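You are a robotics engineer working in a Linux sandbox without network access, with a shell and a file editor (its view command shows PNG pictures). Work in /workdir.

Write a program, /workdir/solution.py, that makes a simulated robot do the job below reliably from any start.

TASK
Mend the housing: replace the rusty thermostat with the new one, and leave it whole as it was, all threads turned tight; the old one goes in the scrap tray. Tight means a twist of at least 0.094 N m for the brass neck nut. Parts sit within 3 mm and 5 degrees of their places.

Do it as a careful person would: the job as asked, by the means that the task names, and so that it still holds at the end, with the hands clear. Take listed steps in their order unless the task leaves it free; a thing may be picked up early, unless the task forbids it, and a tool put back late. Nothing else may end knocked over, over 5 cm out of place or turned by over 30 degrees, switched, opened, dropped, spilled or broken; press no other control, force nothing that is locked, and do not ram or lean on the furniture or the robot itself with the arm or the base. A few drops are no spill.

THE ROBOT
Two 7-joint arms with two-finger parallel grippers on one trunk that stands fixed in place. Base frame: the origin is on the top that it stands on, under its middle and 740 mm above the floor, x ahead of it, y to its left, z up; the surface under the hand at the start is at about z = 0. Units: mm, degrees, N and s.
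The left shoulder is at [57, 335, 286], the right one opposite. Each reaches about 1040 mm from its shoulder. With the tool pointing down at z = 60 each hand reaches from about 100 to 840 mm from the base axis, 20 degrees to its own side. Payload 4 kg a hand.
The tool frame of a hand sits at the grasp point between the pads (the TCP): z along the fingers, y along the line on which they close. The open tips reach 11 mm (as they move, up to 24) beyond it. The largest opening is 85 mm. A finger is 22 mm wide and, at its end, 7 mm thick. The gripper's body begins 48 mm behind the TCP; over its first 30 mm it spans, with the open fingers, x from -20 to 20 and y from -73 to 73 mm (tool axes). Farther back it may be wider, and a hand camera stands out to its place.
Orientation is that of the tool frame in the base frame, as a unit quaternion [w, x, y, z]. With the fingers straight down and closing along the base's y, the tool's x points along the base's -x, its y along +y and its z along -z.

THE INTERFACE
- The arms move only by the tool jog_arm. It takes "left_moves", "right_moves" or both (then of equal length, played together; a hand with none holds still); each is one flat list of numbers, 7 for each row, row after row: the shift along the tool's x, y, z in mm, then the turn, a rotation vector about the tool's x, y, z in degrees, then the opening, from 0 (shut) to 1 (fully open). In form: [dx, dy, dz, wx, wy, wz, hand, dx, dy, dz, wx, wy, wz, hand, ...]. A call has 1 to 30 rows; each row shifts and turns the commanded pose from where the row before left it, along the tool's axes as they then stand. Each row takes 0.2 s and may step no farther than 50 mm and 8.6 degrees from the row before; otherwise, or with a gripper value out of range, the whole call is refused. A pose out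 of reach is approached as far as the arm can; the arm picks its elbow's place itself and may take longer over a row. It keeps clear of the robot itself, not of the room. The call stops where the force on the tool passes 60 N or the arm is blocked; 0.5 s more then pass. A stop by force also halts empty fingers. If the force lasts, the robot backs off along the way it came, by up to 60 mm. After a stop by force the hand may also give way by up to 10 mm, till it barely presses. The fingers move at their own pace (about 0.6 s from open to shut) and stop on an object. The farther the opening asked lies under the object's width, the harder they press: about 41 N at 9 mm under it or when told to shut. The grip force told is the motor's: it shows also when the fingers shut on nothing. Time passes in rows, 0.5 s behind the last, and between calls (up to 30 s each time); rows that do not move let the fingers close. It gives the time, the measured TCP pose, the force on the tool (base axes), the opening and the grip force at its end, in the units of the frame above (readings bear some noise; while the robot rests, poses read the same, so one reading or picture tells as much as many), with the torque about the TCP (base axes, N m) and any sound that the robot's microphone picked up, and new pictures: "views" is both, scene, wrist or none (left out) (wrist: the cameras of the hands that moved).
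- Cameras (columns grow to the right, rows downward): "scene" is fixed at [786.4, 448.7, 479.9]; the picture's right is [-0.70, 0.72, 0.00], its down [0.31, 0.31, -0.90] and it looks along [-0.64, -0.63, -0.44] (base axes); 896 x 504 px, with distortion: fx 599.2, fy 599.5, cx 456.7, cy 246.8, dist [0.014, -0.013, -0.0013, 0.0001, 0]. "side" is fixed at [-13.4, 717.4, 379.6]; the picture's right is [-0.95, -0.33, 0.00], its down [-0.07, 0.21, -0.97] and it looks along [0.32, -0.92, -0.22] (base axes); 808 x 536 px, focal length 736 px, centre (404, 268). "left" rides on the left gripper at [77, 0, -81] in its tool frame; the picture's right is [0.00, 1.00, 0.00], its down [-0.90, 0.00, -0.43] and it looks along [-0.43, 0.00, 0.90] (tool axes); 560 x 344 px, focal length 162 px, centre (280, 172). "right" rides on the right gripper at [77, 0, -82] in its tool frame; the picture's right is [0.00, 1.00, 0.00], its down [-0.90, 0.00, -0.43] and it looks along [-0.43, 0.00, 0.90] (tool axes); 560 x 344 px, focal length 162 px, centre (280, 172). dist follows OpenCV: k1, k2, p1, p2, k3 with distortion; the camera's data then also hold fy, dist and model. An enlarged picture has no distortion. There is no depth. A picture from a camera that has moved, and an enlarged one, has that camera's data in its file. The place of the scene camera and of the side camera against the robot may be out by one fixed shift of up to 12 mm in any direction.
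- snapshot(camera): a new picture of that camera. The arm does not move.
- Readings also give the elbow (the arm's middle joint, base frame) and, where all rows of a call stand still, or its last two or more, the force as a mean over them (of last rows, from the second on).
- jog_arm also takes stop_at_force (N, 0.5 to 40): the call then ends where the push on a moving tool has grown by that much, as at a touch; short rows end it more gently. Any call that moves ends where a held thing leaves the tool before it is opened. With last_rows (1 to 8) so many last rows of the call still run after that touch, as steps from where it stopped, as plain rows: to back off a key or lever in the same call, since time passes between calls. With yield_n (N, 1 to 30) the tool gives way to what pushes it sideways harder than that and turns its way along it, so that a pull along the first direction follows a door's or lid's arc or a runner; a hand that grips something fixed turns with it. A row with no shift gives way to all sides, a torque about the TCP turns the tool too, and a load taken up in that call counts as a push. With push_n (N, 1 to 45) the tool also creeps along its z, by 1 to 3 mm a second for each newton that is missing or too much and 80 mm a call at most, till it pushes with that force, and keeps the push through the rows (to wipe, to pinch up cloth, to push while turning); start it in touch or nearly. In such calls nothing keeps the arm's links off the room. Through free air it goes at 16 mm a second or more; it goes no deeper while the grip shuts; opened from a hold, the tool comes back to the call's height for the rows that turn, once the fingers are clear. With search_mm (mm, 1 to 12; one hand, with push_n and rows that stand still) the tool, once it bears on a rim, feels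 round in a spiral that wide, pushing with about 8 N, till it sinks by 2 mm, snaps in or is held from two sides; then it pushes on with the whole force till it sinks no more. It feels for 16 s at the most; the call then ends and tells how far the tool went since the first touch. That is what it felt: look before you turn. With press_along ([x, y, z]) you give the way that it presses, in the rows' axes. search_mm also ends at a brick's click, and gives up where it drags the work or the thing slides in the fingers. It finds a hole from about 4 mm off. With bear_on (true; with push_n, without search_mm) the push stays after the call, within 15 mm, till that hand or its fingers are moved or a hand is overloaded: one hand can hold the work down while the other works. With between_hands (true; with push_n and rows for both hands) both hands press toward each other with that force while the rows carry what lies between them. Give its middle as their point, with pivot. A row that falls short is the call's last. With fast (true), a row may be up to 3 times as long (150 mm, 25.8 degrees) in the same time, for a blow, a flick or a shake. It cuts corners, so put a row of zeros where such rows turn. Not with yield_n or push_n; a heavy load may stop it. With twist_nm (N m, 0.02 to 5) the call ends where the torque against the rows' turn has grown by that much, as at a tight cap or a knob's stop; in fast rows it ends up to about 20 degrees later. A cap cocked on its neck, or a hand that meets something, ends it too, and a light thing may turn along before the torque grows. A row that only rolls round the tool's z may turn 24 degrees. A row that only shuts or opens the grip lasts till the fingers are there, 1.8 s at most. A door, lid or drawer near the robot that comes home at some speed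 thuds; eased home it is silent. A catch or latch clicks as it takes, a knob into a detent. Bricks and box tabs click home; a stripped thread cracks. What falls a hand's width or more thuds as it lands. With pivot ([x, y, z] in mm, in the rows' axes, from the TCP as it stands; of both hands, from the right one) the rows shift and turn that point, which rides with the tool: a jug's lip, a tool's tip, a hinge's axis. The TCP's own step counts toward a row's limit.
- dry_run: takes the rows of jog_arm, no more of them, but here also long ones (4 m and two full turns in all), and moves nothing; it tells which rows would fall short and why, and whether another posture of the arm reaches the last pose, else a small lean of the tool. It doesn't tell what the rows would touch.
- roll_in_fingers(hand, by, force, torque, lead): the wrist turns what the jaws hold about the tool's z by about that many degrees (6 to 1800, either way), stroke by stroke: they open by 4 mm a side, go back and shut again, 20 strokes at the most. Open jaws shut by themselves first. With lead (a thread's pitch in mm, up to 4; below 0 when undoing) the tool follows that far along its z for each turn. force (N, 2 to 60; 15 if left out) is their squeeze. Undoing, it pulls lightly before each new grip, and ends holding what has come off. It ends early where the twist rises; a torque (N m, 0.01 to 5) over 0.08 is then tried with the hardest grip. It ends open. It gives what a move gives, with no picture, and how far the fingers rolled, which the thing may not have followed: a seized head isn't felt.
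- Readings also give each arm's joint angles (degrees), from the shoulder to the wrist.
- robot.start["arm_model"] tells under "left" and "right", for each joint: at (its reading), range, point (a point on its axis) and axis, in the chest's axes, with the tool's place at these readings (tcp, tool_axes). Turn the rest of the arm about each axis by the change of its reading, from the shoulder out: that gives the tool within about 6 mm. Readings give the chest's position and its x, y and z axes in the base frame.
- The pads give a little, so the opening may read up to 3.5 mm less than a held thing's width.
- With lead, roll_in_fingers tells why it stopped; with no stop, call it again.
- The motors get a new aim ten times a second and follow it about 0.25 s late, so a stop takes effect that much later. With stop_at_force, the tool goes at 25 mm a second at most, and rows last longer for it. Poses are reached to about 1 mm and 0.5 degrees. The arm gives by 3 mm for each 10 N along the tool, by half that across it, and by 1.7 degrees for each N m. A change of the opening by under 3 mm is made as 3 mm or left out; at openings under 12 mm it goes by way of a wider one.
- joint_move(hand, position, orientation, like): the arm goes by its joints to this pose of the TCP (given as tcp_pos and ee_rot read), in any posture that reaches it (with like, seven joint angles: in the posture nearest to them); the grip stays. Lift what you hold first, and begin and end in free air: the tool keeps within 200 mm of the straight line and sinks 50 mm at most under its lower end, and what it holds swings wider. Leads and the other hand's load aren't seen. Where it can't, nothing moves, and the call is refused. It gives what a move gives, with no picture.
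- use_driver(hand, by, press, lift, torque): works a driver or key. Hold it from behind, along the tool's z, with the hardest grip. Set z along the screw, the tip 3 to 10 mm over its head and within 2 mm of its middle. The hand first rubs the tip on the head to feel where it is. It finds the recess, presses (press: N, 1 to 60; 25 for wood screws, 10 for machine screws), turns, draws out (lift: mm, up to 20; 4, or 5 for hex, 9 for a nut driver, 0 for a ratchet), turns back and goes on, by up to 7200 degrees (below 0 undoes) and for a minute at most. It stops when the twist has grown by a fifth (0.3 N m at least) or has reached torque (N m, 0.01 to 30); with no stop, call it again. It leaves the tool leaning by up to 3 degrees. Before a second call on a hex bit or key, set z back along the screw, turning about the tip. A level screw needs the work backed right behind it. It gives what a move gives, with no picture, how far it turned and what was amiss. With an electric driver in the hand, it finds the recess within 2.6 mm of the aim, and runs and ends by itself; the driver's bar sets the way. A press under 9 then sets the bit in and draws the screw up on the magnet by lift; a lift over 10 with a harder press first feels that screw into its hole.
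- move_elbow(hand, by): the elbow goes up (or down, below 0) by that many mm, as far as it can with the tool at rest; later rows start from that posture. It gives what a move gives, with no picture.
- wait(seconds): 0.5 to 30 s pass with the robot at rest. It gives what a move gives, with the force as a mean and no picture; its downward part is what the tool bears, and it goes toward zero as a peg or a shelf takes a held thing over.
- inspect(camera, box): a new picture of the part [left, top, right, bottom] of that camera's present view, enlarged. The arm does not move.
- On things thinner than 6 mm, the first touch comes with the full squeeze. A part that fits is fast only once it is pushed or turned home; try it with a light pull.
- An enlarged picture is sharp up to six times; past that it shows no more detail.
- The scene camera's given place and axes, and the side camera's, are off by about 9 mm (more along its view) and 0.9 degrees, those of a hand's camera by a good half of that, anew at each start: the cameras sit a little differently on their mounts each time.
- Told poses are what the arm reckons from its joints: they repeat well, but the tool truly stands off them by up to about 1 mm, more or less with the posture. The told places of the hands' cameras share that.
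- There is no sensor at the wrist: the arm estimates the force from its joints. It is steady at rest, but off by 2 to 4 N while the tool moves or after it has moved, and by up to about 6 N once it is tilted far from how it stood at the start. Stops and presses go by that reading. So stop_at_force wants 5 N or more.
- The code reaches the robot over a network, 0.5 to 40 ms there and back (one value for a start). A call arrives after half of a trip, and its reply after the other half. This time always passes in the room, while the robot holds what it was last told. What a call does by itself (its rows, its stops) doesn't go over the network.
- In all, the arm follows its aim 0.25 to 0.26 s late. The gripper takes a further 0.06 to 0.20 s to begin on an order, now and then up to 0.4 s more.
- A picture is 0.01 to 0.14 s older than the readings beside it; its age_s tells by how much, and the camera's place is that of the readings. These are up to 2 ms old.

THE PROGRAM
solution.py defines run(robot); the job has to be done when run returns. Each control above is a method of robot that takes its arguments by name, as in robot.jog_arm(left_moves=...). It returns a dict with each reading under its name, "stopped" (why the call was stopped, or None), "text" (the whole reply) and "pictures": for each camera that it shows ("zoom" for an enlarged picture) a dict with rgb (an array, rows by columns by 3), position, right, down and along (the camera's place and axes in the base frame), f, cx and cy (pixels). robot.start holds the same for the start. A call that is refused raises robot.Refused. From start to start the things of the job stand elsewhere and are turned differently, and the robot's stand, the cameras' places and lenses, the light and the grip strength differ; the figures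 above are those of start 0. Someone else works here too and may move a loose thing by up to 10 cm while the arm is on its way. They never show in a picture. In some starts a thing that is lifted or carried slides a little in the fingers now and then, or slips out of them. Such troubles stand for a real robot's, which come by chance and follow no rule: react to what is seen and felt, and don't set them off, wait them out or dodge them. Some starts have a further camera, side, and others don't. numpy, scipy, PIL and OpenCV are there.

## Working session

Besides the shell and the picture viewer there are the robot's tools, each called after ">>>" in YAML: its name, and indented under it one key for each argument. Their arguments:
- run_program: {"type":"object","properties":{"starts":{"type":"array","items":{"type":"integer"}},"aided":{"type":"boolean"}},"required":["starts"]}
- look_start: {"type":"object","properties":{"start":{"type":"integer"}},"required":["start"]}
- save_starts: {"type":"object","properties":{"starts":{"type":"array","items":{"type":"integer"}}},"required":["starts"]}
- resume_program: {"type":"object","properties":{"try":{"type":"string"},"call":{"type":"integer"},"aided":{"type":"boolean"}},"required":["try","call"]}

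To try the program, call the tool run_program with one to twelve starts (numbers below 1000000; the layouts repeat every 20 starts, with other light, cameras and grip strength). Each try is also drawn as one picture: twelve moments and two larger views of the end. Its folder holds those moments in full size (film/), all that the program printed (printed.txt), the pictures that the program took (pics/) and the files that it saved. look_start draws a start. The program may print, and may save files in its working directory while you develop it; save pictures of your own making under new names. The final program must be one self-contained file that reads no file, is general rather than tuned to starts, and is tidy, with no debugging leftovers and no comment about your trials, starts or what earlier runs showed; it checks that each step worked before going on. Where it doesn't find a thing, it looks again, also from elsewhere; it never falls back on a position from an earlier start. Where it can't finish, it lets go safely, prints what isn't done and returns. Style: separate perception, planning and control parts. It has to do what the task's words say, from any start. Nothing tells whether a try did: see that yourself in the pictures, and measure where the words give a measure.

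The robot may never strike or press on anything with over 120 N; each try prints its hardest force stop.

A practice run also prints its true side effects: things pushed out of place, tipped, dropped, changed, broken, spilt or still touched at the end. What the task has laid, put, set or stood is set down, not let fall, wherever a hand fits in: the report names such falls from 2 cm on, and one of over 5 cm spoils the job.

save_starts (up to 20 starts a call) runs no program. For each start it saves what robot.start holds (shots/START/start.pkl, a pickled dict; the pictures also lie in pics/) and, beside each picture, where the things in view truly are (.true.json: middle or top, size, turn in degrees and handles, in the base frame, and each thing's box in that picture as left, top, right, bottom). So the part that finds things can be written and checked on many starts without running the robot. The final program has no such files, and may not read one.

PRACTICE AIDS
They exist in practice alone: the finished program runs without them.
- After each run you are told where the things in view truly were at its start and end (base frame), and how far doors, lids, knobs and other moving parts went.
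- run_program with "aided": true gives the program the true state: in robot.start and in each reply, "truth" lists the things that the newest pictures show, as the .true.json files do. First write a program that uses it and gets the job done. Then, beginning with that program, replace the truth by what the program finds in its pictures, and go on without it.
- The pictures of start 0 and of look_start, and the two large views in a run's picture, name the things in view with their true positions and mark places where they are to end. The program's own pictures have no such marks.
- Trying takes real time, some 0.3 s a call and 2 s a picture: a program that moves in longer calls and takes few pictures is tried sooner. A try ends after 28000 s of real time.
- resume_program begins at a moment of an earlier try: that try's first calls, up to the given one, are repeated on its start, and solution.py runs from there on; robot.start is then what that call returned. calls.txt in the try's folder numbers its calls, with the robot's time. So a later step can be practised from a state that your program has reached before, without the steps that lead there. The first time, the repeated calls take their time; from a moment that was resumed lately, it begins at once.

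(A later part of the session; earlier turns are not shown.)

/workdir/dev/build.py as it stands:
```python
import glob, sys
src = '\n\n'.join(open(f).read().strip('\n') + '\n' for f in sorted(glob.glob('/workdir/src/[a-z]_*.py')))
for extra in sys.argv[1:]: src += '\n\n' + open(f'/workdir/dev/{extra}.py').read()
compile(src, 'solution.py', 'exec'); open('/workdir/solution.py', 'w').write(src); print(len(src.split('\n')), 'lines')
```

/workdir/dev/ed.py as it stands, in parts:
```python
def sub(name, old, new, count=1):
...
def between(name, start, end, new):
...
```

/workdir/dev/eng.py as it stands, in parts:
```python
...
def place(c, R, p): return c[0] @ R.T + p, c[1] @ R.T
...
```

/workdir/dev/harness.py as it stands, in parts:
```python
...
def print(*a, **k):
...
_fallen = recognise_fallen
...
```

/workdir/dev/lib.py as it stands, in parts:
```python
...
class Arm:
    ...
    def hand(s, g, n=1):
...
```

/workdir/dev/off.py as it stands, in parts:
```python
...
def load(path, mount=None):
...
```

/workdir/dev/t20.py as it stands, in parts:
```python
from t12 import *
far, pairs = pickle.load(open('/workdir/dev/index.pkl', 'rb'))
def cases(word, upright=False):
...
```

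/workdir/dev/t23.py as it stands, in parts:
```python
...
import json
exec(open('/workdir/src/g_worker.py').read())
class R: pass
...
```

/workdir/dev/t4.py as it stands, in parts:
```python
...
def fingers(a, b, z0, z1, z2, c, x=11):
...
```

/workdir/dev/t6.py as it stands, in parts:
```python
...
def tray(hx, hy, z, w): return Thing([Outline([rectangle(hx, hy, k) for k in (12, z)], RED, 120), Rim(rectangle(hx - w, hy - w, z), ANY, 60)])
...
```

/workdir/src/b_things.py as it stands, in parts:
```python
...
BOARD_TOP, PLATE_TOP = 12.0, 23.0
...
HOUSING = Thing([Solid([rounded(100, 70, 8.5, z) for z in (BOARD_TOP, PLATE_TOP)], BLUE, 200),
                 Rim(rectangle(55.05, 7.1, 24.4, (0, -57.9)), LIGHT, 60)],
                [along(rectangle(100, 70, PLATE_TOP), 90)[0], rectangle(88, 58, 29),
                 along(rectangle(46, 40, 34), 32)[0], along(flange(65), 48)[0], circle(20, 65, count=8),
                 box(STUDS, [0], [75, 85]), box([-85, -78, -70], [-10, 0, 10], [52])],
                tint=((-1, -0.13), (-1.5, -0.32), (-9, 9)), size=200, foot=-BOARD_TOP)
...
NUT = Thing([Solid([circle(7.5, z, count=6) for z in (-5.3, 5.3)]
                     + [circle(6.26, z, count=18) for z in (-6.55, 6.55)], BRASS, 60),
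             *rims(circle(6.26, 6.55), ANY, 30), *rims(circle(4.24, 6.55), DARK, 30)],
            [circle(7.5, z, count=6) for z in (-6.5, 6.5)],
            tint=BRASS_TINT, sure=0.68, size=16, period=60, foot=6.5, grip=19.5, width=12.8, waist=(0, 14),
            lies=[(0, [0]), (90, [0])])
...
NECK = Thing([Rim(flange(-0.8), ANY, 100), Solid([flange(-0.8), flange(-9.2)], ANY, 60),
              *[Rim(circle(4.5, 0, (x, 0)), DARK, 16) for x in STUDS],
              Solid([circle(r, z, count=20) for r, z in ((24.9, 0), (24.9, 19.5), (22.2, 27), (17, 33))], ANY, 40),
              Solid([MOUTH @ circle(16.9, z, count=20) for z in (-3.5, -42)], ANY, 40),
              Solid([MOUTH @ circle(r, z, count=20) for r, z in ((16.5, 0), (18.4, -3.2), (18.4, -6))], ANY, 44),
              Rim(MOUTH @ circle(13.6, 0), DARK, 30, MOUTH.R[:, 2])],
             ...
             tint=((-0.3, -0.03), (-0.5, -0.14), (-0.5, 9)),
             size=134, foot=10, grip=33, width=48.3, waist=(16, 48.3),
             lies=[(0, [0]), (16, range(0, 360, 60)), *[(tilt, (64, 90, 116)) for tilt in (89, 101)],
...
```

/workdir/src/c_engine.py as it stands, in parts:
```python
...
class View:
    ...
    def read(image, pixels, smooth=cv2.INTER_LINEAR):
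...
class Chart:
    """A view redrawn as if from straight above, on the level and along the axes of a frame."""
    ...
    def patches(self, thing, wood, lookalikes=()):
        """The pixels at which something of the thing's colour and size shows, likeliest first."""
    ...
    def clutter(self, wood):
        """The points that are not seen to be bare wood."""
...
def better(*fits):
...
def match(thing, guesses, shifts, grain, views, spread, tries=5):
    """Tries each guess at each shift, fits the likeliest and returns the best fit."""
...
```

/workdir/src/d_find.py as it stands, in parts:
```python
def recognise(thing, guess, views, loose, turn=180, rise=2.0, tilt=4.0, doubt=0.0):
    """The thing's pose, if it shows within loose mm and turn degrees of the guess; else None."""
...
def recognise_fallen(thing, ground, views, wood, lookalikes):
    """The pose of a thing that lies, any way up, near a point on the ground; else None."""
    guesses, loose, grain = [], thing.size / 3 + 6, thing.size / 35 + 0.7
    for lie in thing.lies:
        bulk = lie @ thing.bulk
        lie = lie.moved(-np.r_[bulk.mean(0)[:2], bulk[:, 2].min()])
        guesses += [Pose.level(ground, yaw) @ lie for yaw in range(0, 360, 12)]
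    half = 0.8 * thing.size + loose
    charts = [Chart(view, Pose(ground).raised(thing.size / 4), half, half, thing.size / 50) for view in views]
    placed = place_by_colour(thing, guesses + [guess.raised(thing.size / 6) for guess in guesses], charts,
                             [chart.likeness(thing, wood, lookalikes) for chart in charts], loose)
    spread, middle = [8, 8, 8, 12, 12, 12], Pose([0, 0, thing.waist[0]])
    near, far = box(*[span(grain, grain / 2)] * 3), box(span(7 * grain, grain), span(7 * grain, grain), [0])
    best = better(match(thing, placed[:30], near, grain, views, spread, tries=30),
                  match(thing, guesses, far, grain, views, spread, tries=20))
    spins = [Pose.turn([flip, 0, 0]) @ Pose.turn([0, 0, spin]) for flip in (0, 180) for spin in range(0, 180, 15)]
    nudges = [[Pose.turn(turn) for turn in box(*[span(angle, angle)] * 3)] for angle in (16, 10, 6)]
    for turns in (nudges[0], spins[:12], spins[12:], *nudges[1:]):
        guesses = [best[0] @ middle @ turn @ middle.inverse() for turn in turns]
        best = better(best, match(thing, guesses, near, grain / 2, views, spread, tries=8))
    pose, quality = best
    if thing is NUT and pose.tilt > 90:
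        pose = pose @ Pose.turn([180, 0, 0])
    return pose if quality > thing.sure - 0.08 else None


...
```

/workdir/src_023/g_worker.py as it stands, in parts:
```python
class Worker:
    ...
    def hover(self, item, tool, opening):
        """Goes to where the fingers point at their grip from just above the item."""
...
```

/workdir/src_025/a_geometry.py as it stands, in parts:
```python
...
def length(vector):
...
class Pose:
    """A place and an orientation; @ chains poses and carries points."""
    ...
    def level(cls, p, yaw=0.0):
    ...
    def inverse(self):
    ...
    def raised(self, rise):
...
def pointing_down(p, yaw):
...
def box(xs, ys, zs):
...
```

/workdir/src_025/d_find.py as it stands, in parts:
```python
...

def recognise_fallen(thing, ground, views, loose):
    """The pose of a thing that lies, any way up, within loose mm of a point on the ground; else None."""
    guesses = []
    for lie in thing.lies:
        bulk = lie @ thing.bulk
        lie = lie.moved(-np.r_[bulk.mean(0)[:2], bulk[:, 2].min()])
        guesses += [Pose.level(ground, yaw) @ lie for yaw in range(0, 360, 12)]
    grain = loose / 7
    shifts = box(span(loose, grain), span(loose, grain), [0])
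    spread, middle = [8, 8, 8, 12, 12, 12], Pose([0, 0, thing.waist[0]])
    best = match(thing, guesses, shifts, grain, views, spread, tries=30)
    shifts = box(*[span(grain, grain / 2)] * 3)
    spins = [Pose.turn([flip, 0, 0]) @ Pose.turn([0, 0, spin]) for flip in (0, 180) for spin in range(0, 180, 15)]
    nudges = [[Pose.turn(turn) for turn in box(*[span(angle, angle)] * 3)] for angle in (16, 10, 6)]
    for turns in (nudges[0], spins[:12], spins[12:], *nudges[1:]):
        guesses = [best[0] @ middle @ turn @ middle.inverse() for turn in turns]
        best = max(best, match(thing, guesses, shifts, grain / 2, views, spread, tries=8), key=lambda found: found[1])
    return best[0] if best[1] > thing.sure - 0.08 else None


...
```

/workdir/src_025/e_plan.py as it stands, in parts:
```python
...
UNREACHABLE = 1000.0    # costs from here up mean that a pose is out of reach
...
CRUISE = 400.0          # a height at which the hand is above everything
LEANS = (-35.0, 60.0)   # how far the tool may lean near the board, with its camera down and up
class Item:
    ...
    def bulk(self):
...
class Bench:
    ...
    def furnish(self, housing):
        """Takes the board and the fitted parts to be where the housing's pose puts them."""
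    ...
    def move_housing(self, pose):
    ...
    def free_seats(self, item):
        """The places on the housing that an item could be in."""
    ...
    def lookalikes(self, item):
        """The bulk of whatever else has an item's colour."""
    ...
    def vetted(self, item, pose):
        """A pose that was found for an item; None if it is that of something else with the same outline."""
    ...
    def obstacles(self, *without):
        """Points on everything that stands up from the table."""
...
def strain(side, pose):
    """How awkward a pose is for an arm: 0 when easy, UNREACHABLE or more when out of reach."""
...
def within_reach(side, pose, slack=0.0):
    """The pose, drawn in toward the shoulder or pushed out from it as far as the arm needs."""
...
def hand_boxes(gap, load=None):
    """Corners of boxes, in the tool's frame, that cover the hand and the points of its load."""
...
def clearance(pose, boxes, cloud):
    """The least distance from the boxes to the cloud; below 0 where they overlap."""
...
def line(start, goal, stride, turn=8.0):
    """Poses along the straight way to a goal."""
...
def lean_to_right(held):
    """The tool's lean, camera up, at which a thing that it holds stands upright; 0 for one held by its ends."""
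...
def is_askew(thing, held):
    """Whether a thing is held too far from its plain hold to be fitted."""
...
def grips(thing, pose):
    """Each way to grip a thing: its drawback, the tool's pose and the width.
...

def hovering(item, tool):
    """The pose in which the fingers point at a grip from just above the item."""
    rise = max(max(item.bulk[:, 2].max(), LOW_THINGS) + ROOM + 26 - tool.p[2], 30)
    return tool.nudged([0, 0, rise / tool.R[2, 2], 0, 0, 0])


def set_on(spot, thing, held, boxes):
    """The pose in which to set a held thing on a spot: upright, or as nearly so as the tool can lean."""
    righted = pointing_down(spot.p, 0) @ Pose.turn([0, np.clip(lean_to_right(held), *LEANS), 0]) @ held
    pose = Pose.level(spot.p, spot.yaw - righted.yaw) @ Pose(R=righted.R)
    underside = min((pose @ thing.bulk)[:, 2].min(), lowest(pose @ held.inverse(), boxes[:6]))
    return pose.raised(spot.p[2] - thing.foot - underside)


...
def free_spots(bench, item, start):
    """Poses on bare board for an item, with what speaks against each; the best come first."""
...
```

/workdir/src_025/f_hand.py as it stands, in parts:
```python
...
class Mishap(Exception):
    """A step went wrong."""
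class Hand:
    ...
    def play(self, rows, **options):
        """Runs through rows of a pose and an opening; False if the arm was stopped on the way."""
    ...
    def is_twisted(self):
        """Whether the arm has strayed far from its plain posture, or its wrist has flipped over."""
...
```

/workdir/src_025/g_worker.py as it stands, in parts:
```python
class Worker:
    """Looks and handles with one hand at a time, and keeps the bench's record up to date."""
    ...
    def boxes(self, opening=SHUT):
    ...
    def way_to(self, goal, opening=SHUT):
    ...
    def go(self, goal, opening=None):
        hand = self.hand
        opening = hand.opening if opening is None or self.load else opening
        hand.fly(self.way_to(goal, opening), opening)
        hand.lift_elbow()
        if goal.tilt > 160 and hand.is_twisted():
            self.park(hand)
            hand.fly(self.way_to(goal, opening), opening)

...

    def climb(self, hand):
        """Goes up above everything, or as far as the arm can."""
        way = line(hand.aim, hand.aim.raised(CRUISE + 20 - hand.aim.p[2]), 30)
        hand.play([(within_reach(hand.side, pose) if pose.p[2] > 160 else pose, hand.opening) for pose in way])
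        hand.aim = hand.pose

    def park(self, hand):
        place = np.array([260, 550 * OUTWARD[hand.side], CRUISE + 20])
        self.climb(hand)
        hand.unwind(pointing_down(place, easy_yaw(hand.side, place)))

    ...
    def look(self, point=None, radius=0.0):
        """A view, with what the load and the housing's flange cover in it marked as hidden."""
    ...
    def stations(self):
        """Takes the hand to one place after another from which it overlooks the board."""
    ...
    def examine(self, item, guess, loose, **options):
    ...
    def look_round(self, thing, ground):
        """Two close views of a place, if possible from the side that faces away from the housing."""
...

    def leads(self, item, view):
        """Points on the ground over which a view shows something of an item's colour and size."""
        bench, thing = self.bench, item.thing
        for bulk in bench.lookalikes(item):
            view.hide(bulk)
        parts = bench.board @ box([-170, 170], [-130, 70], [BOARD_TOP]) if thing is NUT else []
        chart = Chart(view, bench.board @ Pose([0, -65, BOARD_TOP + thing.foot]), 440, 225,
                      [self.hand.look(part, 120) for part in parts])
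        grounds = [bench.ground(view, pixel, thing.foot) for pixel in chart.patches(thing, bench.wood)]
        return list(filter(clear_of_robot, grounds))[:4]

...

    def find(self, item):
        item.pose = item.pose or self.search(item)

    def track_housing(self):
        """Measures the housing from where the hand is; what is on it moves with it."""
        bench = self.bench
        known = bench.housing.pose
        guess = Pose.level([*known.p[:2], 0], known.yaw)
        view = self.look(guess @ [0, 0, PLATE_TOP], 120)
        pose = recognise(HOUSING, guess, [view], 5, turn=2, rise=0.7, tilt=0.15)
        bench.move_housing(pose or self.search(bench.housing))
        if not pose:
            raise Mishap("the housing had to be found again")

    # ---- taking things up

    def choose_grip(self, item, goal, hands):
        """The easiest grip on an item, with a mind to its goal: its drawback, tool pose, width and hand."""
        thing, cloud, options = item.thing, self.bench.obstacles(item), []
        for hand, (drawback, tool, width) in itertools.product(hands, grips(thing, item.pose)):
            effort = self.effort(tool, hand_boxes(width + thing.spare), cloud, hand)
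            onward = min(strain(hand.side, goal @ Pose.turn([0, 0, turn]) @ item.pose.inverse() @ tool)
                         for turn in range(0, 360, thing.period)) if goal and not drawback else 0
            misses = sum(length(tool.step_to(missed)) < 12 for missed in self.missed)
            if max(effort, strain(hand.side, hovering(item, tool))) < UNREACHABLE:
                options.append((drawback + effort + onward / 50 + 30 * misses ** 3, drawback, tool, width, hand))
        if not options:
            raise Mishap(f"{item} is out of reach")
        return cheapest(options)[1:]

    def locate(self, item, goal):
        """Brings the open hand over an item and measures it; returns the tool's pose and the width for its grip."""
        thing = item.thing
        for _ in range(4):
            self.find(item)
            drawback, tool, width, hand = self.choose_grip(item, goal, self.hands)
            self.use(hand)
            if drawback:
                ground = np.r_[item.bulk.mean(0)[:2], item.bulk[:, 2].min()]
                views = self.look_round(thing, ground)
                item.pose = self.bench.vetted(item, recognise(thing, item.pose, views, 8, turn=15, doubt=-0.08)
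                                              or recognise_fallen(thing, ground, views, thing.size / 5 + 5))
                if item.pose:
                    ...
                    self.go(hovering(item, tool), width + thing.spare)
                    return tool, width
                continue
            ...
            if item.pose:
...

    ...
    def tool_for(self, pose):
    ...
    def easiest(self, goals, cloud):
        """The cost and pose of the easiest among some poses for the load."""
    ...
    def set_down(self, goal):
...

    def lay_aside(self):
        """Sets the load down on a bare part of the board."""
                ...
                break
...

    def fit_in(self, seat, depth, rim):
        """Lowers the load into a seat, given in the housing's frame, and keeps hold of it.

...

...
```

```bash
cd /workdir && cat > dev/grips.sh <<'EOF'
#!/bin/bash
# grips.sh RUN_startN k lines : grip events after the k-th INJECT (default last)
f=/workdir/runs/$1/log.txt; n=$(grep -n INJECT $f | sed -n "${2:-\$}p" | cut -d: -f1)
tail -n +$n $f | grep "neck ok\|choose_grip\|While\|creep short [1-9]\|jaws 0\|held outlet\|lower\|=====\|NOTE" | sed 's/ d\[[^]]*\]//; s/ off \[[^]]*\]//; s/  */ /g; s/outlet //g; s/^\[\([0-9]*\)s c[0-9]*\]//; s/While trying to [^:]*//; s/\(\.[0-9]\)\([] ]\)/\2/g; s/truetilt/tt/; s/choose_grip/CG/; s/drawback /d/' | head -${3:-30} | cut -c1-${4:-125}
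EOF
chmod +x dev/grips.sh; dev/grips.sh 025_start609 '$' 36; echo; dev/grips.sh 025_start610 '$' 14; echo; dev/grips.sh 025_start613 '$' 14 170
```

```text
!! 394s v36 : slip
 v47 see neck ok q0.61 [529 -32 66] yaw 0 tilt 2 err [ -2 -119. 50] 0 tt 89
 v54 fallen neck ok q0.52 [530 -32 66] yaw -179 tilt 1 err [ -0 -118 51] -179 tt 89
!! 610s v88 : the neck is not to be seen
 v97 see neck ok q0.62 [529 -32 67] yaw 0 tilt 3 err [ -3 -119 51] 0 tt 89
 v104 fallen neck ok q0.51 [530 -32 66] yaw -179 tilt 2 err [ -0 -117 51] -179 tt 89
!! 827s v136 : the neck is not to be seen
 v150 fallen neck ok q0.60 [532 45. 48. ] yaw -93 tilt 91 err [ 0 -72 0] -93 tt 89
 CG left d71 [532 29. 61] yaw 89 lean 0 width 48.3
 v152 see neck ok q0.59 [532 45 48] yaw -93 tilt 91 err [ 0 -72 0] -93 tt 89
 CG left d72 [532 29 61] yaw 89 lean 0 width 48.3
 jaws 0 gap 0 force 20.1
!! 897s v153 : the fingers did not close well on the neck
 CG left d60 [532 25 61] yaw 89 lean 15 width 48.3
 v154 see neck ok q0.60 [532 44 48] yaw -94 tilt 91 err [ 0 -72 0] -94 tt 89
 CG left d60 [532 25 61] yaw 89 lean 15 width 48.3
 jaws 0 gap 0 force 18.0
!! 921s v155 : the fingers did not close well on the neck
 CG left d90 [532 32 61] yaw 89 lean 15 width 48.3
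 v156 see neck ok q0.56 [532 44 47] yaw -94 tilt 91 err [ 0 -72 0] -94 tt 89
 CG left d90 [532 32 60] yaw 89 lean 15 width 48.3
 creep short 42 l [531 43 102] yaw 89 lean 15 gap 67 j [ 11 43 -22 88 1 44 64]
!! 946s v157 : the hand met something on its way to the neck
 CG left d97 [532. 28 61] yaw -91 lean 0 width 48.3
 v158 see neck ok q0.56 [532 45 47] yaw -92 tilt 91 err [ 2 -72 0] -93 tt 89
 CG left d97 [532 29 61] yaw -89 lean 0 width 48.3
 jaws 0 gap 0 force 19.5
!! 968s v159 : the fingers did not close well on the neck
 CG left d72 [532 29 61] yaw 91 lean 0 width 48.3
 v160 see neck ok q0.54 [532 45 48] yaw -92 tilt 91 err [ 2 -72 1] -93 tt 89
 CG left d71 [532 29 62] yaw 91 lean 0 width 48.3
 jaws 0 gap 0 force 20.3
!! 988s v161 : the fingers did not close well on the neck
 CG left d60 [533. 25 61] yaw 91 lean 15 width 48.3
 v162 see neck ok q0.54 [532 45 47] yaw -92 tilt 91 err [ 2 -72 0] -93 tt 89
 CG left d85 [532 25 61. ] yaw -89 lean 15 width 48.3

!! 454s v53 : slip
 v63 see neck ok q0.63 [428 -32 66. ] yaw -0 tilt 2 err [ 65 -139 50] -24 tt 89
 v68 fallen neck ok q0.72 [375 77. 47] yaw 111 tilt 89 err [ 0 -0 0] 87 tt 89
 CG left d122 [373 83 58] yaw -67 lean 42 width 48.3
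 v70 see neck ok q0.75 [375 77 47] yaw 111 tilt 89 err [0 0 0] 87 tt 89
 CG left d122 [373 83 58] yaw -67 lean 42 width 48.3
 creep short 46 l [385 54 93] yaw -66 lean 42 gap 67 j [ 53 59 9 66 7 95 -161]
!! 546s v71 : the hand met something on its way to the neck
 CG left d122 [373 83 58] yaw -67 lean 42 width 48.3
 v72 see neck ok q0.75 [374 77. 47] yaw 110 tilt 89 err [-0 0. 0] 87 tt 89
 CG left d122 [372 83. 58] yaw -68 lean 42 width 48.3
 creep short 46 l [383 54 93] yaw -67 lean 42 gap 67 j [ 56 59 14 67 4 94 -158]
!! 582s v73 : the hand met something on its way to the neck
 CG left d107 [371 85 60] yaw -68 lean 30 width 48.3

!! 338s v28 : slip
 v31 see neck ok q0.60 [215 19 66. ] yaw -90 tilt 2 err [-120 3. 49] 28 tt 90
!! 555s v79 : the neck is not to be seen
 v82 see neck ok q0.61 [215 20 67. ] yaw -90 tilt 2 err [-120 3 50] 27 tt 90
 v87 fallen neck ok q0.65 [307 31 49] yaw 151 tilt 90 err [-1 0 0] -90 tt 90
 CG left d70 [321 23 63] yaw 152 lean 0 width 48.3
 v89 see neck ok q0.62 [307 31 49. ] yaw 151 tilt 90 err [-0 0 0] -90 tt 90
 CG left d51 [330. 19 59] yaw 152 lean 42 width 48.3
 NOTE ['left hand out of reach, approached as far as the arm can: row 13 (row 13: joint 6 at its end (1 is at the shoulder); short by 3 mm and 2 degrees)']
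!! 618s v90 : the left hand did not get where it was sent
 NOTE ['left hand out of reach, approached as far as the arm can: row 1 (row 1: joint 6 at its end (1 is at the shoulder); short by 34 mm and 1 degrees)']
!! 619s v90 : the left hand did not get where it was sent
 NOTE ['left hand out of reach, approached as far as the arm can: row 1 (row 1: joint 6 at its end (1 is at the shoulder); short by 23 mm and 0 degrees)']
!! 621s v90 : the left hand did not get where it was sent
```

```bash
cd /workdir && cat /tmp/bash_jobs.1000/22a28765cea5/stdout | tail -4; dev/grips.sh 025_start610 '$' 40 | tail -25; echo; dev/grips.sh 025_start615 2 40 | grep -v "see neck\|fallen"; echo; dev/grips.sh 025_start605 2 60 | grep -v "see neck\|fallen"
```

```text
BAD: | 203 v21 q0.81 0/180 e1 2s | 203 v28 q0.90 0/180 e1 3s
LOW:
false [0.25 0.24]
14 of 16 200 v21 q0.79 90/90 e1 2s
 CG left d107 [371 85 60] yaw -68 lean 30 width 48.3
 creep short 46 l [380 63 100] yaw -68 lean 30 gap 67 j [ 59 49 22 82 -3 79 -151]
!! 618s v75 : the hand met something on its way to the neck
 CG left d69 [369. 92 62. ] yaw -68 lean 0 width 48.3
 v76 see neck ok q0.71 [374 77 47] yaw 110 tilt 89 err [0. 0 0] 87 tt 89
 CG left d69 [369. 92 62. ] yaw -68 lean 0 width 48.3
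 jaws 0 gap 48 force 28.9
 v78 held neck ok q0.67 [374 77 76] yaw 112 tilt 90 err [-0 0 0] 90 tt 90
 v79 held neck NONE q0.45 [489 85 63] yaw 1 tilt 37 err [-1 2. -0] 5 tt 33
 creep short 29 l [487 80 76] yaw -119 lean 60 gap 48 j [ 67 63 16 80 39 74 -139]
 lower high 15.0
!! 666s v79 : the neck did not touch down where it should
!! 668s v79 : there is no room for the neck
!! 670s v79 : there is no room for the neck
!! 672s v79 : there is no room for the neck
!! 673s v79 : there is no room for the neck
 ===== get the hand clear
!! 675s v79 : there is no room for the neck
!! 675s v79 : there is no room for the neck
!! 675s v79 : there is no room for the neck
!! 675s v79 : there is no room for the neck
!! 675s v79 : there is no room for the neck
!! 675s v79 : there is no room for the neck
!! 675s v79 : there is no room for the neck
!! 675s v79 : there is no room for the neck

!! 397s v39 : slip
 CG left d58 [304. 27 68] yaw -161 lean 30 width 48.3
 CG left d58 [304 27 68] yaw -161 lean 30 width 48.3
 jaws 0 gap 49 force 32.7
!! 487s v59 : the fingers did not close well on the neck
 CG left d69 [301 26 69] yaw -161 lean 15 width 48.3
 CG left d69 [301 24 69] yaw -164 lean 15 width 48.3
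 jaws 0 gap 49 force 33.1
!! 508s v61 : the fingers did not close well on the neck
 CG left d51 [306 26 66] yaw -164 lean 42 width 48.3
 CG left d51 [306 25 66] yaw -166 lean 42 width 48.3
 jaws 0 gap 49 force 32.8
!! 530s v63 : the fingers did not close well on the neck
 CG left d81 [297 23 70] yaw -166 lean 0 width 48.3
 CG left d81 [296 22 70] yaw -167 lean 0 width 48.3
 creep short 35 l [297. 22 106] yaw -166 lean 0 gap 67 j [ 58 27 8 114 -6 39 -59]
!! 548s v65 : the hand met something on its way to the neck
 CG left d59 [303 24 68] yaw -167 lean 30 width 48.3
 CG left d59 [303 27 67] yaw -171 lean 30 width 48.3
 jaws 0 gap 49 force 32.9
 v68 held neck ok q0.57 [279 23. 86] yaw 169 tilt 100 err [-0 -0 0] -115 tt 102
 v69 held neck ok q0.70 [ 184 -160 52] yaw 89 tilt 10 err [-0 0 -1] -0 tt 12
 creep short 12 l [ 195 -154 51] yaw 27 lean 60 gap 48 j [ 39 63 -9 90 -54 67 148]
 lower high -1.5
 CG left d0 [ 188 -158 54] yaw -1 lean 0 width 48.3
 jaws 0 gap 48 force 32.9
 v76 held neck ok q0.79 [ 189 -158 51] yaw 88 tilt 0 err [0 0 0] -0 tt 0
 v78 held neck ok q0.80 [217 19 107] yaw -90 tilt 0 err [ 0 -0 -0] -0 tt 0
 creep short 14 l [216 20. 107. ] yaw -179 lean 0 gap 48 j [ 73 23 13 122 -9 36 -54]
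 lower high 0.1
 ===== take the neck off

!! 397s v36 : slip
 CG left d58 [332 13 61] yaw -37 lean 15 width 48.3
 CG left d58 [332 13 62. ] yaw -37 lean 15 width 48.3
 jaws 0 gap 48 force 35.9
!! 440s v47 : the neck has left the fingers
 CG left d0 [515 -27. 106] yaw 90 lean 2 width 48.3
!! 720s v109 : the neck is not to be seen
 CG left d48 [322 -1 61] yaw -34 lean 30 width 48.3
 CG left d48 [322 -1 61] yaw -34 lean 30 width 48.3
 jaws 0 gap 48 force 35.6
 v120 held neck ok q0.78 [341 -14 78] yaw 51 tilt 87 err [ 0 -0 0] -6 tt 88
 v121 held neck ok q0.66 [289 -5 46] yaw 89 tilt 0 err [ 1. -0 -0] -0 tt 0
 creep short 14 l [301 -4 45] yaw -0 lean 58 gap 48 j [ 30 69 -6 69 -24 94 155]
 lower high 0.2
 CG left d0 [290 -4 54] yaw -0 lean 0 width 48.3
 jaws 0 gap 48 force 35.3
 v124 held neck ok q0.75 [290 -4 52] yaw 89 tilt 0 err [ 0 -0 -0] -0 tt 0
 v126 held neck ok q0.80 [530 -33 106] yaw -0 tilt 0 err [ 0 -0 -0] -0 tt 0
 creep short 13 l [530 -33 107] yaw -90 lean 1 gap 48 j [ 46 50 18 69 -15 64 -118]
 lower high -0.3
 ===== take the neck off
 CG left d0 [530 -33 108] yaw 90 lean 0 width 48.3
 jaws 0 gap 48 force 35.6
 v131 held neck ok q0.74 [530 -32 105] yaw -0 tilt 0 err [ 0 -0. -0] -0 tt 0
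 v132 held neck ok q0.56 [305 -5 42] yaw 89 tilt 2 err [-0 -1 -1] -0 tt 2
 creep short 12 l [306 -5 58] yaw -179 lean 2 gap 48 j [ 55 36 4 110 -6 36 -48]
 lower high -1.1
 ===== fit the neck
 CG left d0 [305 -5. 54] yaw -180 lean 0 width 48.3
 jaws 0 gap 48 force 35.2
 v135 held neck ok q0.68 [305 -5 51] yaw 89 tilt 0 err [ 0. -0 0. ] -0 tt 0
!! 873s v135 : slip
 CG left d55 [391 -15 66] yaw -28 lean 30 width 48.3
 CG left d55 [391 -15 66] yaw -28 lean 30 width 48.3
 jaws 0 gap 49 force 35.7
!! 927s v145 : the fingers did not close well on the neck
 CG left d66 [394 -16 67] yaw -28 lean 15 width 48.3
 CG left d66 [395. -16 67] yaw -28 lean 15 width 48.3
 jaws 0 gap 49 force 35.5
!! 948s v147 : the fingers did not close well on the neck
 CG left d80 [392. -15. 66] yaw 152 lean 30 width 48.3
 CG left d79 [392 -14 66] yaw 151 lean 30 width 48.3
 jaws 0 gap 49 force 35.3
```

```bash
cd /workdir && cat /tmp/bash_jobs.1000/22a28765cea5/stdout | tail -4; dev/grips.sh 025_start619 '$' 44 150
```

```text
BAD: | 203 v21 q0.81 0/180 e1 2s | 203 v28 q0.90 0/180 e1 3s
LOW:
false [0.25 0.24]
14 of 16 200 v21 q0.79 90/90 e1 2s
!! 419s v45 : slip
 v52 fallen neck ok q0.84 [365 -31 59] yaw -146 tilt 161 err [ 25 -1 -69. ] 176 tt 19
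 CG left d119 [377 -33 56] yaw 173 lean 30 width 48.3
!! 448s v53 : the left hand did not get where it was sent
 CG left d119 [377 -33 56] yaw 173 lean 30 width 48.3
 v54 fallen neck ok q0.45 [419. -80 42] yaw 127 tilt 111 err [ 67 -19 -68] 91 tt 19
 CG left d129 [419. -72 48] yaw -90 lean 30 width 48.3
!! 484s v55 : the left hand did not get where it was sent
 creep short 46 l [413 -80. 66] yaw -90 lean 29 gap 12 j [ 66 65 24 52 -4 89 -139]
 CG left d154 [419. -72 48] yaw 90 lean 30 width 48.3
 v65 see neck ok q0.63 [425 -21 66] yaw -3 tilt 3 err [-20 112. 72] -13 tt 139
 CG left d0 [423 -22 99] yaw 87 lean 4 width 48.3
 v74 see neck ok q0.63 [426. -22 66] yaw 176 tilt 3 err [-19 110 72] 166 tt 139
 CG left d0 [424 -23 99] yaw 87 lean 3 width 48.3
 v89 fallen neck ok q0.57 [427 -22 65] yaw 177 tilt 1 err [-15 111 72] 167 tt 139
 CG left d0 [428 -21 98] yaw 87 lean 2 width 48.3
!! 655s v91 : the neck does not stay in view
 v100 see neck ok q0.63 [425 -22 66] yaw -3 tilt 3 err [-20 112 72] -13 tt 139
 CG left d0 [423 -22 99] yaw 87 lean 4 width 48.3
 v115 fallen neck ok q0.60 [427 -22. 65] yaw 177 tilt 1 err [-15 111 72] 167 tt 139
 CG left d0 [428 -21 98] yaw 87 lean 2 width 48.3
 v125 see neck ok q0.62 [425 -22 65] yaw 176 tilt 3 err [-20 110 71] 166 tt 139
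 CG left d0 [423 -22 98] yaw 87 lean 3 width 48.3
 v135 see neck ok q0.62 [425 -22 67] yaw -3 tilt 2 err [-19 112 73] -13 tt 139
 CG left d0 [424. -22 100] yaw 87 lean 3 width 48.3
!! 831s v136 : the neck does not stay in view
 v145 see neck ok q0.62 [425 -21 65] yaw 176 tilt 3 err [-19 110 72] 166 tt 139
 CG left d0 [424 -23 98] yaw 87 lean 4 width 48.3
 v160 fallen neck ok q0.56 [427 -21 65] yaw 177 tilt 1 err [-15 111 72] 167 tt 139
 CG left d0 [428 -21 98] yaw 87 lean 2 width 48.3
 v171 see neck ok q0.60 [425 -22 67] yaw -3 tilt 2 err [-20 112 74] -13 tt 139
 CG left d0 [423 -22 100] yaw 86 lean 3 width 48.3
 v180 see neck ok q0.64 [425 -21 65] yaw -3 tilt 3 err [-20. 112 72] -13 tt 139
 CG left d0 [423 -22 98] yaw 87 lean 3 width 48.3
!! 996s v181 : the neck does not stay in view
 v190 see neck ok q0.63 [425 -22 66] yaw 176 tilt 3 err [-20 110 72] 166 tt 139
 CG left d0 [423 -23 99. ] yaw 87 lean 3 width 48.3
 v200 see neck ok q0.64 [425 -22. 66] yaw -3 tilt 3 err [-20. 112 72] -13 tt 139
 CG left d0 [423 -22 99] yaw 87 lean 3 width 48.3
 v215 fallen neck ok q0.56 [427 -21 64] yaw 176 tilt 1 err [-15 110 71] 166 tt 139
 CG left d0 [428 -22 97] yaw 87 lean 1 width 48.3
 v225 see neck ok q0.63 [425 -22. 66. ] yaw -3 tilt 3 err [-20 112 72] -13 tt 139
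 CG left d0 [423 -22. 98] yaw 87 lean 4 width 48.3
!! 1167s v226 : the neck does not stay in view
```

```bash
cd /workdir && python - <<'EOF'
import sys; sys.path.insert(0,'/workdir/dev')
from ed import *
B, E, F, P, W = 'src/b_things.py', 'src/c_engine.py', 'src/d_find.py', 'src/e_plan.py', 'src/g_worker.py'
sub(B, 'waist=(16, 48.3)', 'waist=(18, 49)')
sub(P, 'def hovering(', '''def overhang(item, tool, width):
    """The points of an item that a grip leaves outside the space between the fingers."""
    seen = tool.inverse() @ item.bulk
    return item.bulk[(abs(seen[:, 1]) > width / 2 + 4) | (seen[:, 2] < -46)]


def hovering(''')
sub(P, '''def set_on(spot, thing, held, boxes):
    """The pose in which to set a held thing on a spot: upright, or as nearly so as the tool can lean."""''',
'''def set_on(spot, thing, held, boxes, leans):
    """The pose in which to set a held thing on a spot: upright, or as nearly so as the tool may lean."""''')
sub(P, 'np.clip(lean_to_right(held), *LEANS), 0]) @ held', 'np.clip(lean_to_right(held), *leans), 0]) @ held')
sub(W, '''            effort = self.effort(tool, hand_boxes(width + thing.spare), cloud, hand)
''', '''            in_the_way = np.vstack([cloud, overhang(item, tool, width)]) if drawback else cloud
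            effort = self.effort(tool, hand_boxes(width + thing.spare), in_the_way, hand)
''')
between(W, '    def climb(', '    def park(', '''    def climb(self, hand, height=CRUISE + 20):
        """Goes up and points the tool straight down, as far as the arm can."""
        way = line(hand.aim, pointing_down([*hand.aim.p[:2], height], hand.aim.yaw), 30)
        hand.play([(within_reach(hand.side, pose) if pose.p[2] > 160 else pose, hand.opening) for pose in way])
        hand.aim = hand.pose

''')
between(W, '    def leads(', '    def find(self', '''    def examine_closely(self, item, ground, guess=None):
        """The pose of an item that lies any way up near a point on the ground, from two close views; else None."""
        bench, views = self.bench, self.look_round(item.thing, ground)
        pose = guess and recognise(item.thing, guess, views, 8, turn=15)
        return bench.vetted(item, pose or recognise_fallen(item.thing, ground, views, bench.wood, bench.lookalikes(item)))

    def leads(self, item, view):
        """Points on the ground over which a view shows something of an item's colour and size."""
        bench, thing = self.bench, item.thing
        parts = bench.board @ box([-170, 170], [-130, 70], [BOARD_TOP]) if thing is NUT else []
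        chart = Chart(view, bench.board @ Pose([0, -65, BOARD_TOP + thing.foot]), 440, 225,
                      enlargements=[self.hand.look(part, 120) for part in parts])
        pixels = chart.patches(thing, bench.wood, bench.lookalikes(item))
        return list(filter(clear_of_robot, [bench.ground(view, pixel, thing.foot) for pixel in pixels]))[:4]

    def search(self, item):
        """Looks for an item from where the hand is, and then from elsewhere; closely, if it isn't upright."""
        thing, seen, loose = item.thing, [], item.thing.size / 4 + 6
        for count, view in enumerate(itertools.chain([self.look()], self.stations())):
            if count == 1:
                self.measure_housing(20)
            leads, seats = self.leads(item, view), self.bench.free_seats(item)
            for guess in seats + [Pose(ground).raised(thing.foot) for ground in leads]:
                pose = self.examine(item, guess, loose, rise=4)
                if pose:
                    return pose
            leads = leads[:count + 1] + [seat.p - [0, 0, thing.foot] for seat in seats[:1] if count]
            for ground in leads if thing.lies and not self.load else []:
                if all(length(ground - other) > loose / 2 for other in seen):
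                    seen.append(ground)
                    pose = self.examine_closely(item, ground)
                    if pose:
                        return pose
        raise Mishap(f"{item} is not to be seen")

''')
between(W, '    def track_housing(', '    # ---- taking things up', '''    def measure_housing(self, loose):
        """Measures the housing from where the hand is, if it shows within loose mm of its place."""
        known = self.bench.housing.pose
        guess = Pose.level([*known.p[:2], 0], known.yaw)
        view = self.look(guess @ [0, 0, PLATE_TOP], 120)
        pose = recognise(HOUSING, guess, [view], loose, turn=0.4 * loose, rise=0.7, tilt=0.15)
        self.bench.move_housing(pose or known)
        return pose is not None

    def track_housing(self):
        if not self.measure_housing(5):
            self.bench.move_housing(self.search(self.bench.housing))
            raise Mishap("the housing had to be found again")

''')
between(W, '                views = self.look_round(thing, ground)\n', '                    return tool, width', '''                item.pose = self.examine_closely(item, ground, item.pose)
                if item.pose:
                    _, tool, width, _ = self.choose_grip(item, goal, [hand])
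''')
sub(W, '''        hand = self.hand
        back = (tool.inverse() @ hand.aim.p)[2]
        self.missed.append(tool)
''', '''        hand = self.hand
        self.missed.append(tool)
        if is_askew(item.thing, tool.inverse() @ item.pose):
            self.go(hovering(item, tool), width + item.thing.spare)
        back = (tool.inverse() @ hand.aim.p)[2]
''')
between(W, '    def lay_aside(', '    def fit_in(', '''    def resting_place(self, leans):
        """The best pose for the load on a bare part of the board, with the tool within some leans; else None."""
        bench, thing, side = self.bench, self.load.thing, self.hand.side
        cloud, step = bench.obstacles(self.load), thing.period
        if is_askew(thing, self.held):
            cloud, step = np.vstack([cloud, bench.clutter[::7] + [0, 0, 26]]), 360 if thing is NECK else 45
        best = (UNREACHABLE, None)
        for cost, spot in free_spots(bench, self.load, self.hand.aim.p):
            if cost > best[0]:
                break
            effort, goal = self.easiest([set_on(spot @ Pose.turn([0, 0, turn]), thing, self.held, self.boxes(), leans)
                                         for turn in range(0, 360, step)], cloud)
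            if cost + effort < best[0] and all(strain(side, within_reach(side, pose, 12)) < UNREACHABLE
                                               for pose in self.way_to(self.tool_for(goal).raised(25))[1:]):
                best = (cost + effort, goal)
        return best[1]

    def lay_aside(self):
        """Sets the load down on the board: upright, if the arm can lean that far."""
        goal = self.resting_place(LEANS) or self.resting_place((0, 0))
        if not goal:
            raise Mishap(f"there is no room for {self.load}")
        self.set_down(goal)

''')
sub(W, '''            hand.aim = hand.pose
        if hand.is_twisted():''', '''            hand.aim = hand.pose
        if hand.aim.tilt < 170:
            self.climb(hand, max(hand.aim.p[2], 230))
        if hand.is_twisted():''')
sub('dev/harness.py', '''def recognise_fallen(thing, ground, views, loose):
    p = _fallen(thing, ground, views, loose)''', '''def recognise_fallen(thing, ground, views, *a):
    p = _fallen(thing, ground, views, *a)''')
EOF
sed -n '/    def locate/,/    def take_up/p' src/g_worker.py; cat /tmp/bash_jobs.1000/22a28765cea5/stdout | tail -4; awk 'length>120{print FILENAME": "FNR": "length}' src/*
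```

```text
    def locate(self, item, goal):
        """Brings the open hand over an item and measures it; returns the tool's pose and the width for its grip."""
        thing = item.thing
        for _ in range(4):
            self.find(item)
            drawback, tool, width, hand = self.choose_grip(item, goal, self.hands)
            self.use(hand)
            if drawback:
                ground = np.r_[item.bulk.mean(0)[:2], item.bulk[:, 2].min()]
                item.pose = self.examine_closely(item, ground, item.pose)
                if item.pose:
                    _, tool, width, _ = self.choose_grip(item, goal, [hand])
                    return tool, width
                continue
            self.go(hovering(item, tool), thing.opening)
            item.pose = self.examine(item, item.pose, 12, rise=4)
            if item.pose:
                seen = min((item.pose @ hold for hold in thing.holds()), key=lambda pose: length(tool.step_to(pose)))
                if length(tool.step_to(seen)) < 6:
                    return seen, width
        raise Mishap(f"{item} does not stay in view")

    def grip(self, item, tool, width):
        """Comes down along the tool's axis with a light touch, and shuts the fingers on an item."""
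        hand = self.hand
        self.missed.append(tool)
        if is_askew(item.thing, tool.inverse() @ item.pose):
            self.go(hovering(item, tool), width + item.thing.spare)
        back = (tool.inverse() @ hand.aim.p)[2]
        hand.fly(line(hand.aim, tool.nudged([0, 0, back, 0, 0, 0]), 20))
        if hand.creep(tool, 7, stride=5) > 2:
            raise Mishap(f"the hand met something on its way to {item}")
        hand.jaws(SHUT)
        if abs(hand.gap - width) > (1.3 if width == item.thing.width else 2.5):
            raise Mishap(f"the fingers did not close well on {item}")
        self.missed.clear()

    def take_up(self, item, pose, height):
BAD: | 404 v69 q0.44 143/89 e12 13s | 609 v44 q0.40 139/89 e12 11s | 619 v54 q0.41 100/19 e114 13s
LOW: | 405 v110 q0.55 18/19 e2 14s | 606 v314 q0.53 101/101 e1 13s | 615 v172 q0.55 90/89 e1 13s | 619 v52 q0.54 17/19 e2 14s
false [0.52 0.46 0.44 0.44 0.44 0.42 0.42 0.41 0.4  0.39]
63 of 66 400 v50 q0.84 122/121 e1 12s
src/g_worker.py: 149: 122
```

```bash
cd /workdir && python - <<'EOF'
import sys; sys.path.insert(0,'/workdir/dev')
from ed import *
B, E, F, P, W = 'src/b_things.py', 'src/c_engine.py', 'src/d_find.py', 'src/e_plan.py', 'src/g_worker.py'
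sub(W, '''        if is_askew(item.thing, tool.inverse() @ item.pose):
            self.go(hovering(item, tool), width + item.thing.spare)
''', '')
sub(W, '''                    _, tool, width, _ = self.choose_grip(item, goal, [hand])
''', '''                    _, tool, width, _ = self.choose_grip(item, goal, [hand])
                    self.hover(item, tool, width)
''')
sub(W, 'self.go(hovering(item, tool), thing.opening)', 'self.hover(item, tool, width)')
sub(W, '    def locate(', '''    def hover(self, item, tool, width):
        """Opens the hand just above a grip; if the arm doesn't get there, the grip counts as missed."""
        self.missed.append(tool)
        self.go(hovering(item, tool), width + item.thing.spare)
        self.missed.pop()

    def locate(''')
sub(W, '''        bench, views = self.bench, self.look_round(item.thing, ground)
        pose = guess and recognise(item.thing, guess, views, 8, turn=15)
        return bench.vetted(item, pose or recognise_fallen(item.thing, ground, views, bench.wood, bench.lookalikes(item)))''',
'''        bench, thing, views = self.bench, item.thing, self.look_round(item.thing, ground)
        pose = guess and recognise(thing, guess, views, 8, turn=15)
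        return bench.vetted(item, pose or recognise_fallen(thing, ground, views, bench.wood, bench.lookalikes(item)))''')
sub(F, '''    best = better(match(thing, placed[:30], near, grain, views, spread, tries=30),
                  match(thing, guesses, far, grain, views, spread, tries=20))
''', '''    best = match(thing, placed[:30], near, grain, views, spread, tries=30)
    if thing is not NECK:   # whose highlights are stronger than its edges
        best = better(best, match(thing, guesses, far, grain, views, spread, tries=20))
''')
EOF
python dev/build.py harness inject necks; cd dev; python t22.py | grep -v "d0.*d0.*d0"; cat t19.py | head -30
```

```text
1898 lines
from t12 import *
import collections
far, pairs = pickle.load(open('/workdir/dev/index.pkl', 'rb'))
def bench_for(v, H):
    b = Bench(); b.furnish(Pose.level([*H[0][:2], 0], H[1])); b.neck.pose = b.old.pose = None; b.nuts[0].pose = b.nuts[1].pose = None
    nuts = iter(b.nuts); T = {}
    for t in v.truth:
        if 'centre' not in t: continue
        it = {'outlet neck': b.neck, 'new thermostat': b.new, 'rusty thermostat': b.old, 'scrap tray': b.tray}.get(t['name']) or (next(nuts) if 'nut' in t['name'] else None)
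        if it: it.pose = Pose.level(t['centre'], t['yaw']) @ Pose(-np.array(CENTRE.get(t['name'], [0, 0, 0]))); T[it] = t
    return b, T
def leads(b, item, view):
    for bulk in b.lookalikes(item): view.hide(bulk)
    chart = Chart(view, b.board @ Pose([0, -65, BOARD_TOP + item.thing.foot]), 440, 225)
    return chart.patches(item.thing, b.wood)
def evaluate(show=False):
    woods = {}; res = collections.defaultdict(list); ims = []
    for d, n, H in far:
        v = view(d, n); b, T = bench_for(v, H)
        if d not in woods: woods[d] = Chart(v, b.board.raised(BOARD_TOP), 300, 150).commonest_tint()
        b.wood = woods[d]; clear = v.clear.copy()
        for it, t in T.items():
            if it is not b.tray and b.on_housing(it): continue
            px = v.project(np.array(t['centre'], float)); v.clear = clear.copy()
            if not v.shows(px[None, None])[0, 0]: continue
            P = leads(b, it, v); sc = v.f / (v.camera.inverse() @ np.array(t['centre'], float))[2]
            hit = [i for i, p in enumerate(P) if length(p - px) / sc < it.thing.size / 4 + 8]
            rank = hit[0] if hit else 99; res[it.name.replace('first ', '').replace('second ', '')].append((rank, len(P)))
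            if rank > 1 and show:
                im = cv2.resize(v.raw[..., ::-1], None, fx=2, fy=2); cv2.circle(im, tuple(np.round(px * 2).astype(int)), 16, (0, 255, 0), 1)
```

```bash
cd /workdir/dev && sed -i 's/^    for bulk in b.lookalikes(item): view.hide(bulk)$//; s/return chart.patches(item.thing, b.wood)/return chart.patches(item.thing, b.wood, b.lookalikes(item))/' t19.py && OMP_NUM_THREADS=1 python t19.py 2>&1 | tail -8; cat > t31.py <<'EOF'
from t25 import *
exec(open('/workdir/src/g_worker.py').read())
TRUE = pickle.load(open('neck_true.pkl', 'rb')); class_ = type('R', (), {})
done = set()
for d, n, g, t, H in C:
    if not t: continue
    key = (d, tuple(t['centre']), t['tilt'])
    if key in done: continue
    done.add(key); r = class_(); r.start = pickle.load(open(f'/workdir/shots/{int(d[-3:]) % 20}/start.pkl', 'rb')); r.start.setdefault('stopped', None)
    w = Worker(r); b = w.bench; b.furnish(H); b.tray.pose = b.board @ Pose([205, 50, 12]); nuts = iter(b.nuts)
    for x in b.nuts: x.pose = None
    for x in raw(d, n)['truth']:
        if x['name'] == 'new thermostat': b.new.pose = Pose.level(x['centre'], x['yaw'])
        if 'nut' in x['name']: next(nuts).pose = Pose.level(x['centre'], x['yaw'])
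    b.neck.pose = Pose(*TRUE[key][:2])
    try:
        dr, tool, width, hand = w.choose_grip(b.neck, None, w.hands); bx = hand_boxes(width + NECK.spare); held = tool.inverse() @ b.neck.pose
        print(d[-3:], t['tilt'], hand.side[0], f'd{dr:.0f} lean {180 - tool.tilt:.0f} righting {lean_to_right(held):.0f} room {clearance(tool, bx, b.obstacles(b.neck)):.0f} own {clearance(tool, bx, overhang(b.neck, tool, width)):.0f} strain {strain(hand.side, tool):.0f} {strain(hand.side, hovering(b.neck, tool)):.0f}')
    except Mishap as m: print(d[-3:], t['tilt'], m)
EOF
python t31.py
```

```text
new thermostat [(0, 136), (2, 1), (99, 3)] mean leads 3.0
scrap tray [(0, 150)] mean leads 1.0
nut [(0, 167), (99, 27)] mean leads 1.1
outlet neck [(0, 42), (1, 7), (2, 1)] mean leads 4.5
rusty thermostat [(0, 48)] mean leads 2.0
400 121 l d95 lean 42 righting -80 room 29 own 4 strain 0 0
404 89 l d48 lean 30 righting 60 room 15 own 8 strain 0 0
405 19 l d0 lean 19 righting -0 room 7 own 19 strain 0 0
405 18 l d0 lean 18 righting -0 room 6 own 19 strain 0 0
405 13 l d0 lean 13 righting -0 room 26 own 19 strain 0 0
409 88 l d48 lean 30 righting 58 room 10 own 10 strain 0 0
419 121 r d91 lean 15 righting 107 room 17 own -8 strain 1 6
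600 88 l d56 lean 15 righting 73 room 10 own 8 strain 0 0
601 101 l d58 lean 30 righting 71 room 18 own 7 strain 0 0
602 7 l d0 lean 7 righting -0 room 28 own 19 strain 0 0
602 101 l d51 lean 42 righting 57 room 8 own 10 strain 0 0
604 101 l d51 lean 42 righting 60 room 9 own 8 strain 0 1
605 89 l d58 lean 15 righting 74 room 33 own 6 strain 3 5
605 88 l d48 lean 30 righting 58 room 36 own 10 strain 11 13
605 98 l d55 lean 30 righting 67 room 32 own 8 strain 4 0
605 89 l d48 lean 30 righting 59 room 30 own 8 strain 10 10
606 101 l d59 lean 30 righting 72 room 29 own 7 strain 0 0
608 10 l d0 lean 10 righting -0 room 34 own 19 strain 3 3
608 101 l d57 lean 30 righting 70 room 27 own 8 strain 0 0
608 89 l d57 lean 15 righting 74 room 18 own 6 strain 0 0
609 89 l d48 lean 30 righting 59 room 15 own 8 strain 0 0
610 89 l d58 lean 15 righting 74 room -1 own 6 strain 0 1
613 90 l d48 lean 30 righting 60 room 21 own 8 strain 0 0
615 102 l d58 lean 30 righting 70 room 26 own 7 strain 0 0
615 89 l d48 lean 30 righting 59 room 6 own 8 strain 0 0
619 19 l d0 lean 19 righting -0 room 6 own 19 strain 0 0
619 139 r d87 lean 42 righting 97 room 17 own 1 strain 0 0
```

```bash
cd /workdir && python dev/build.py harness inject necks
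```

```text
1898 lines
```

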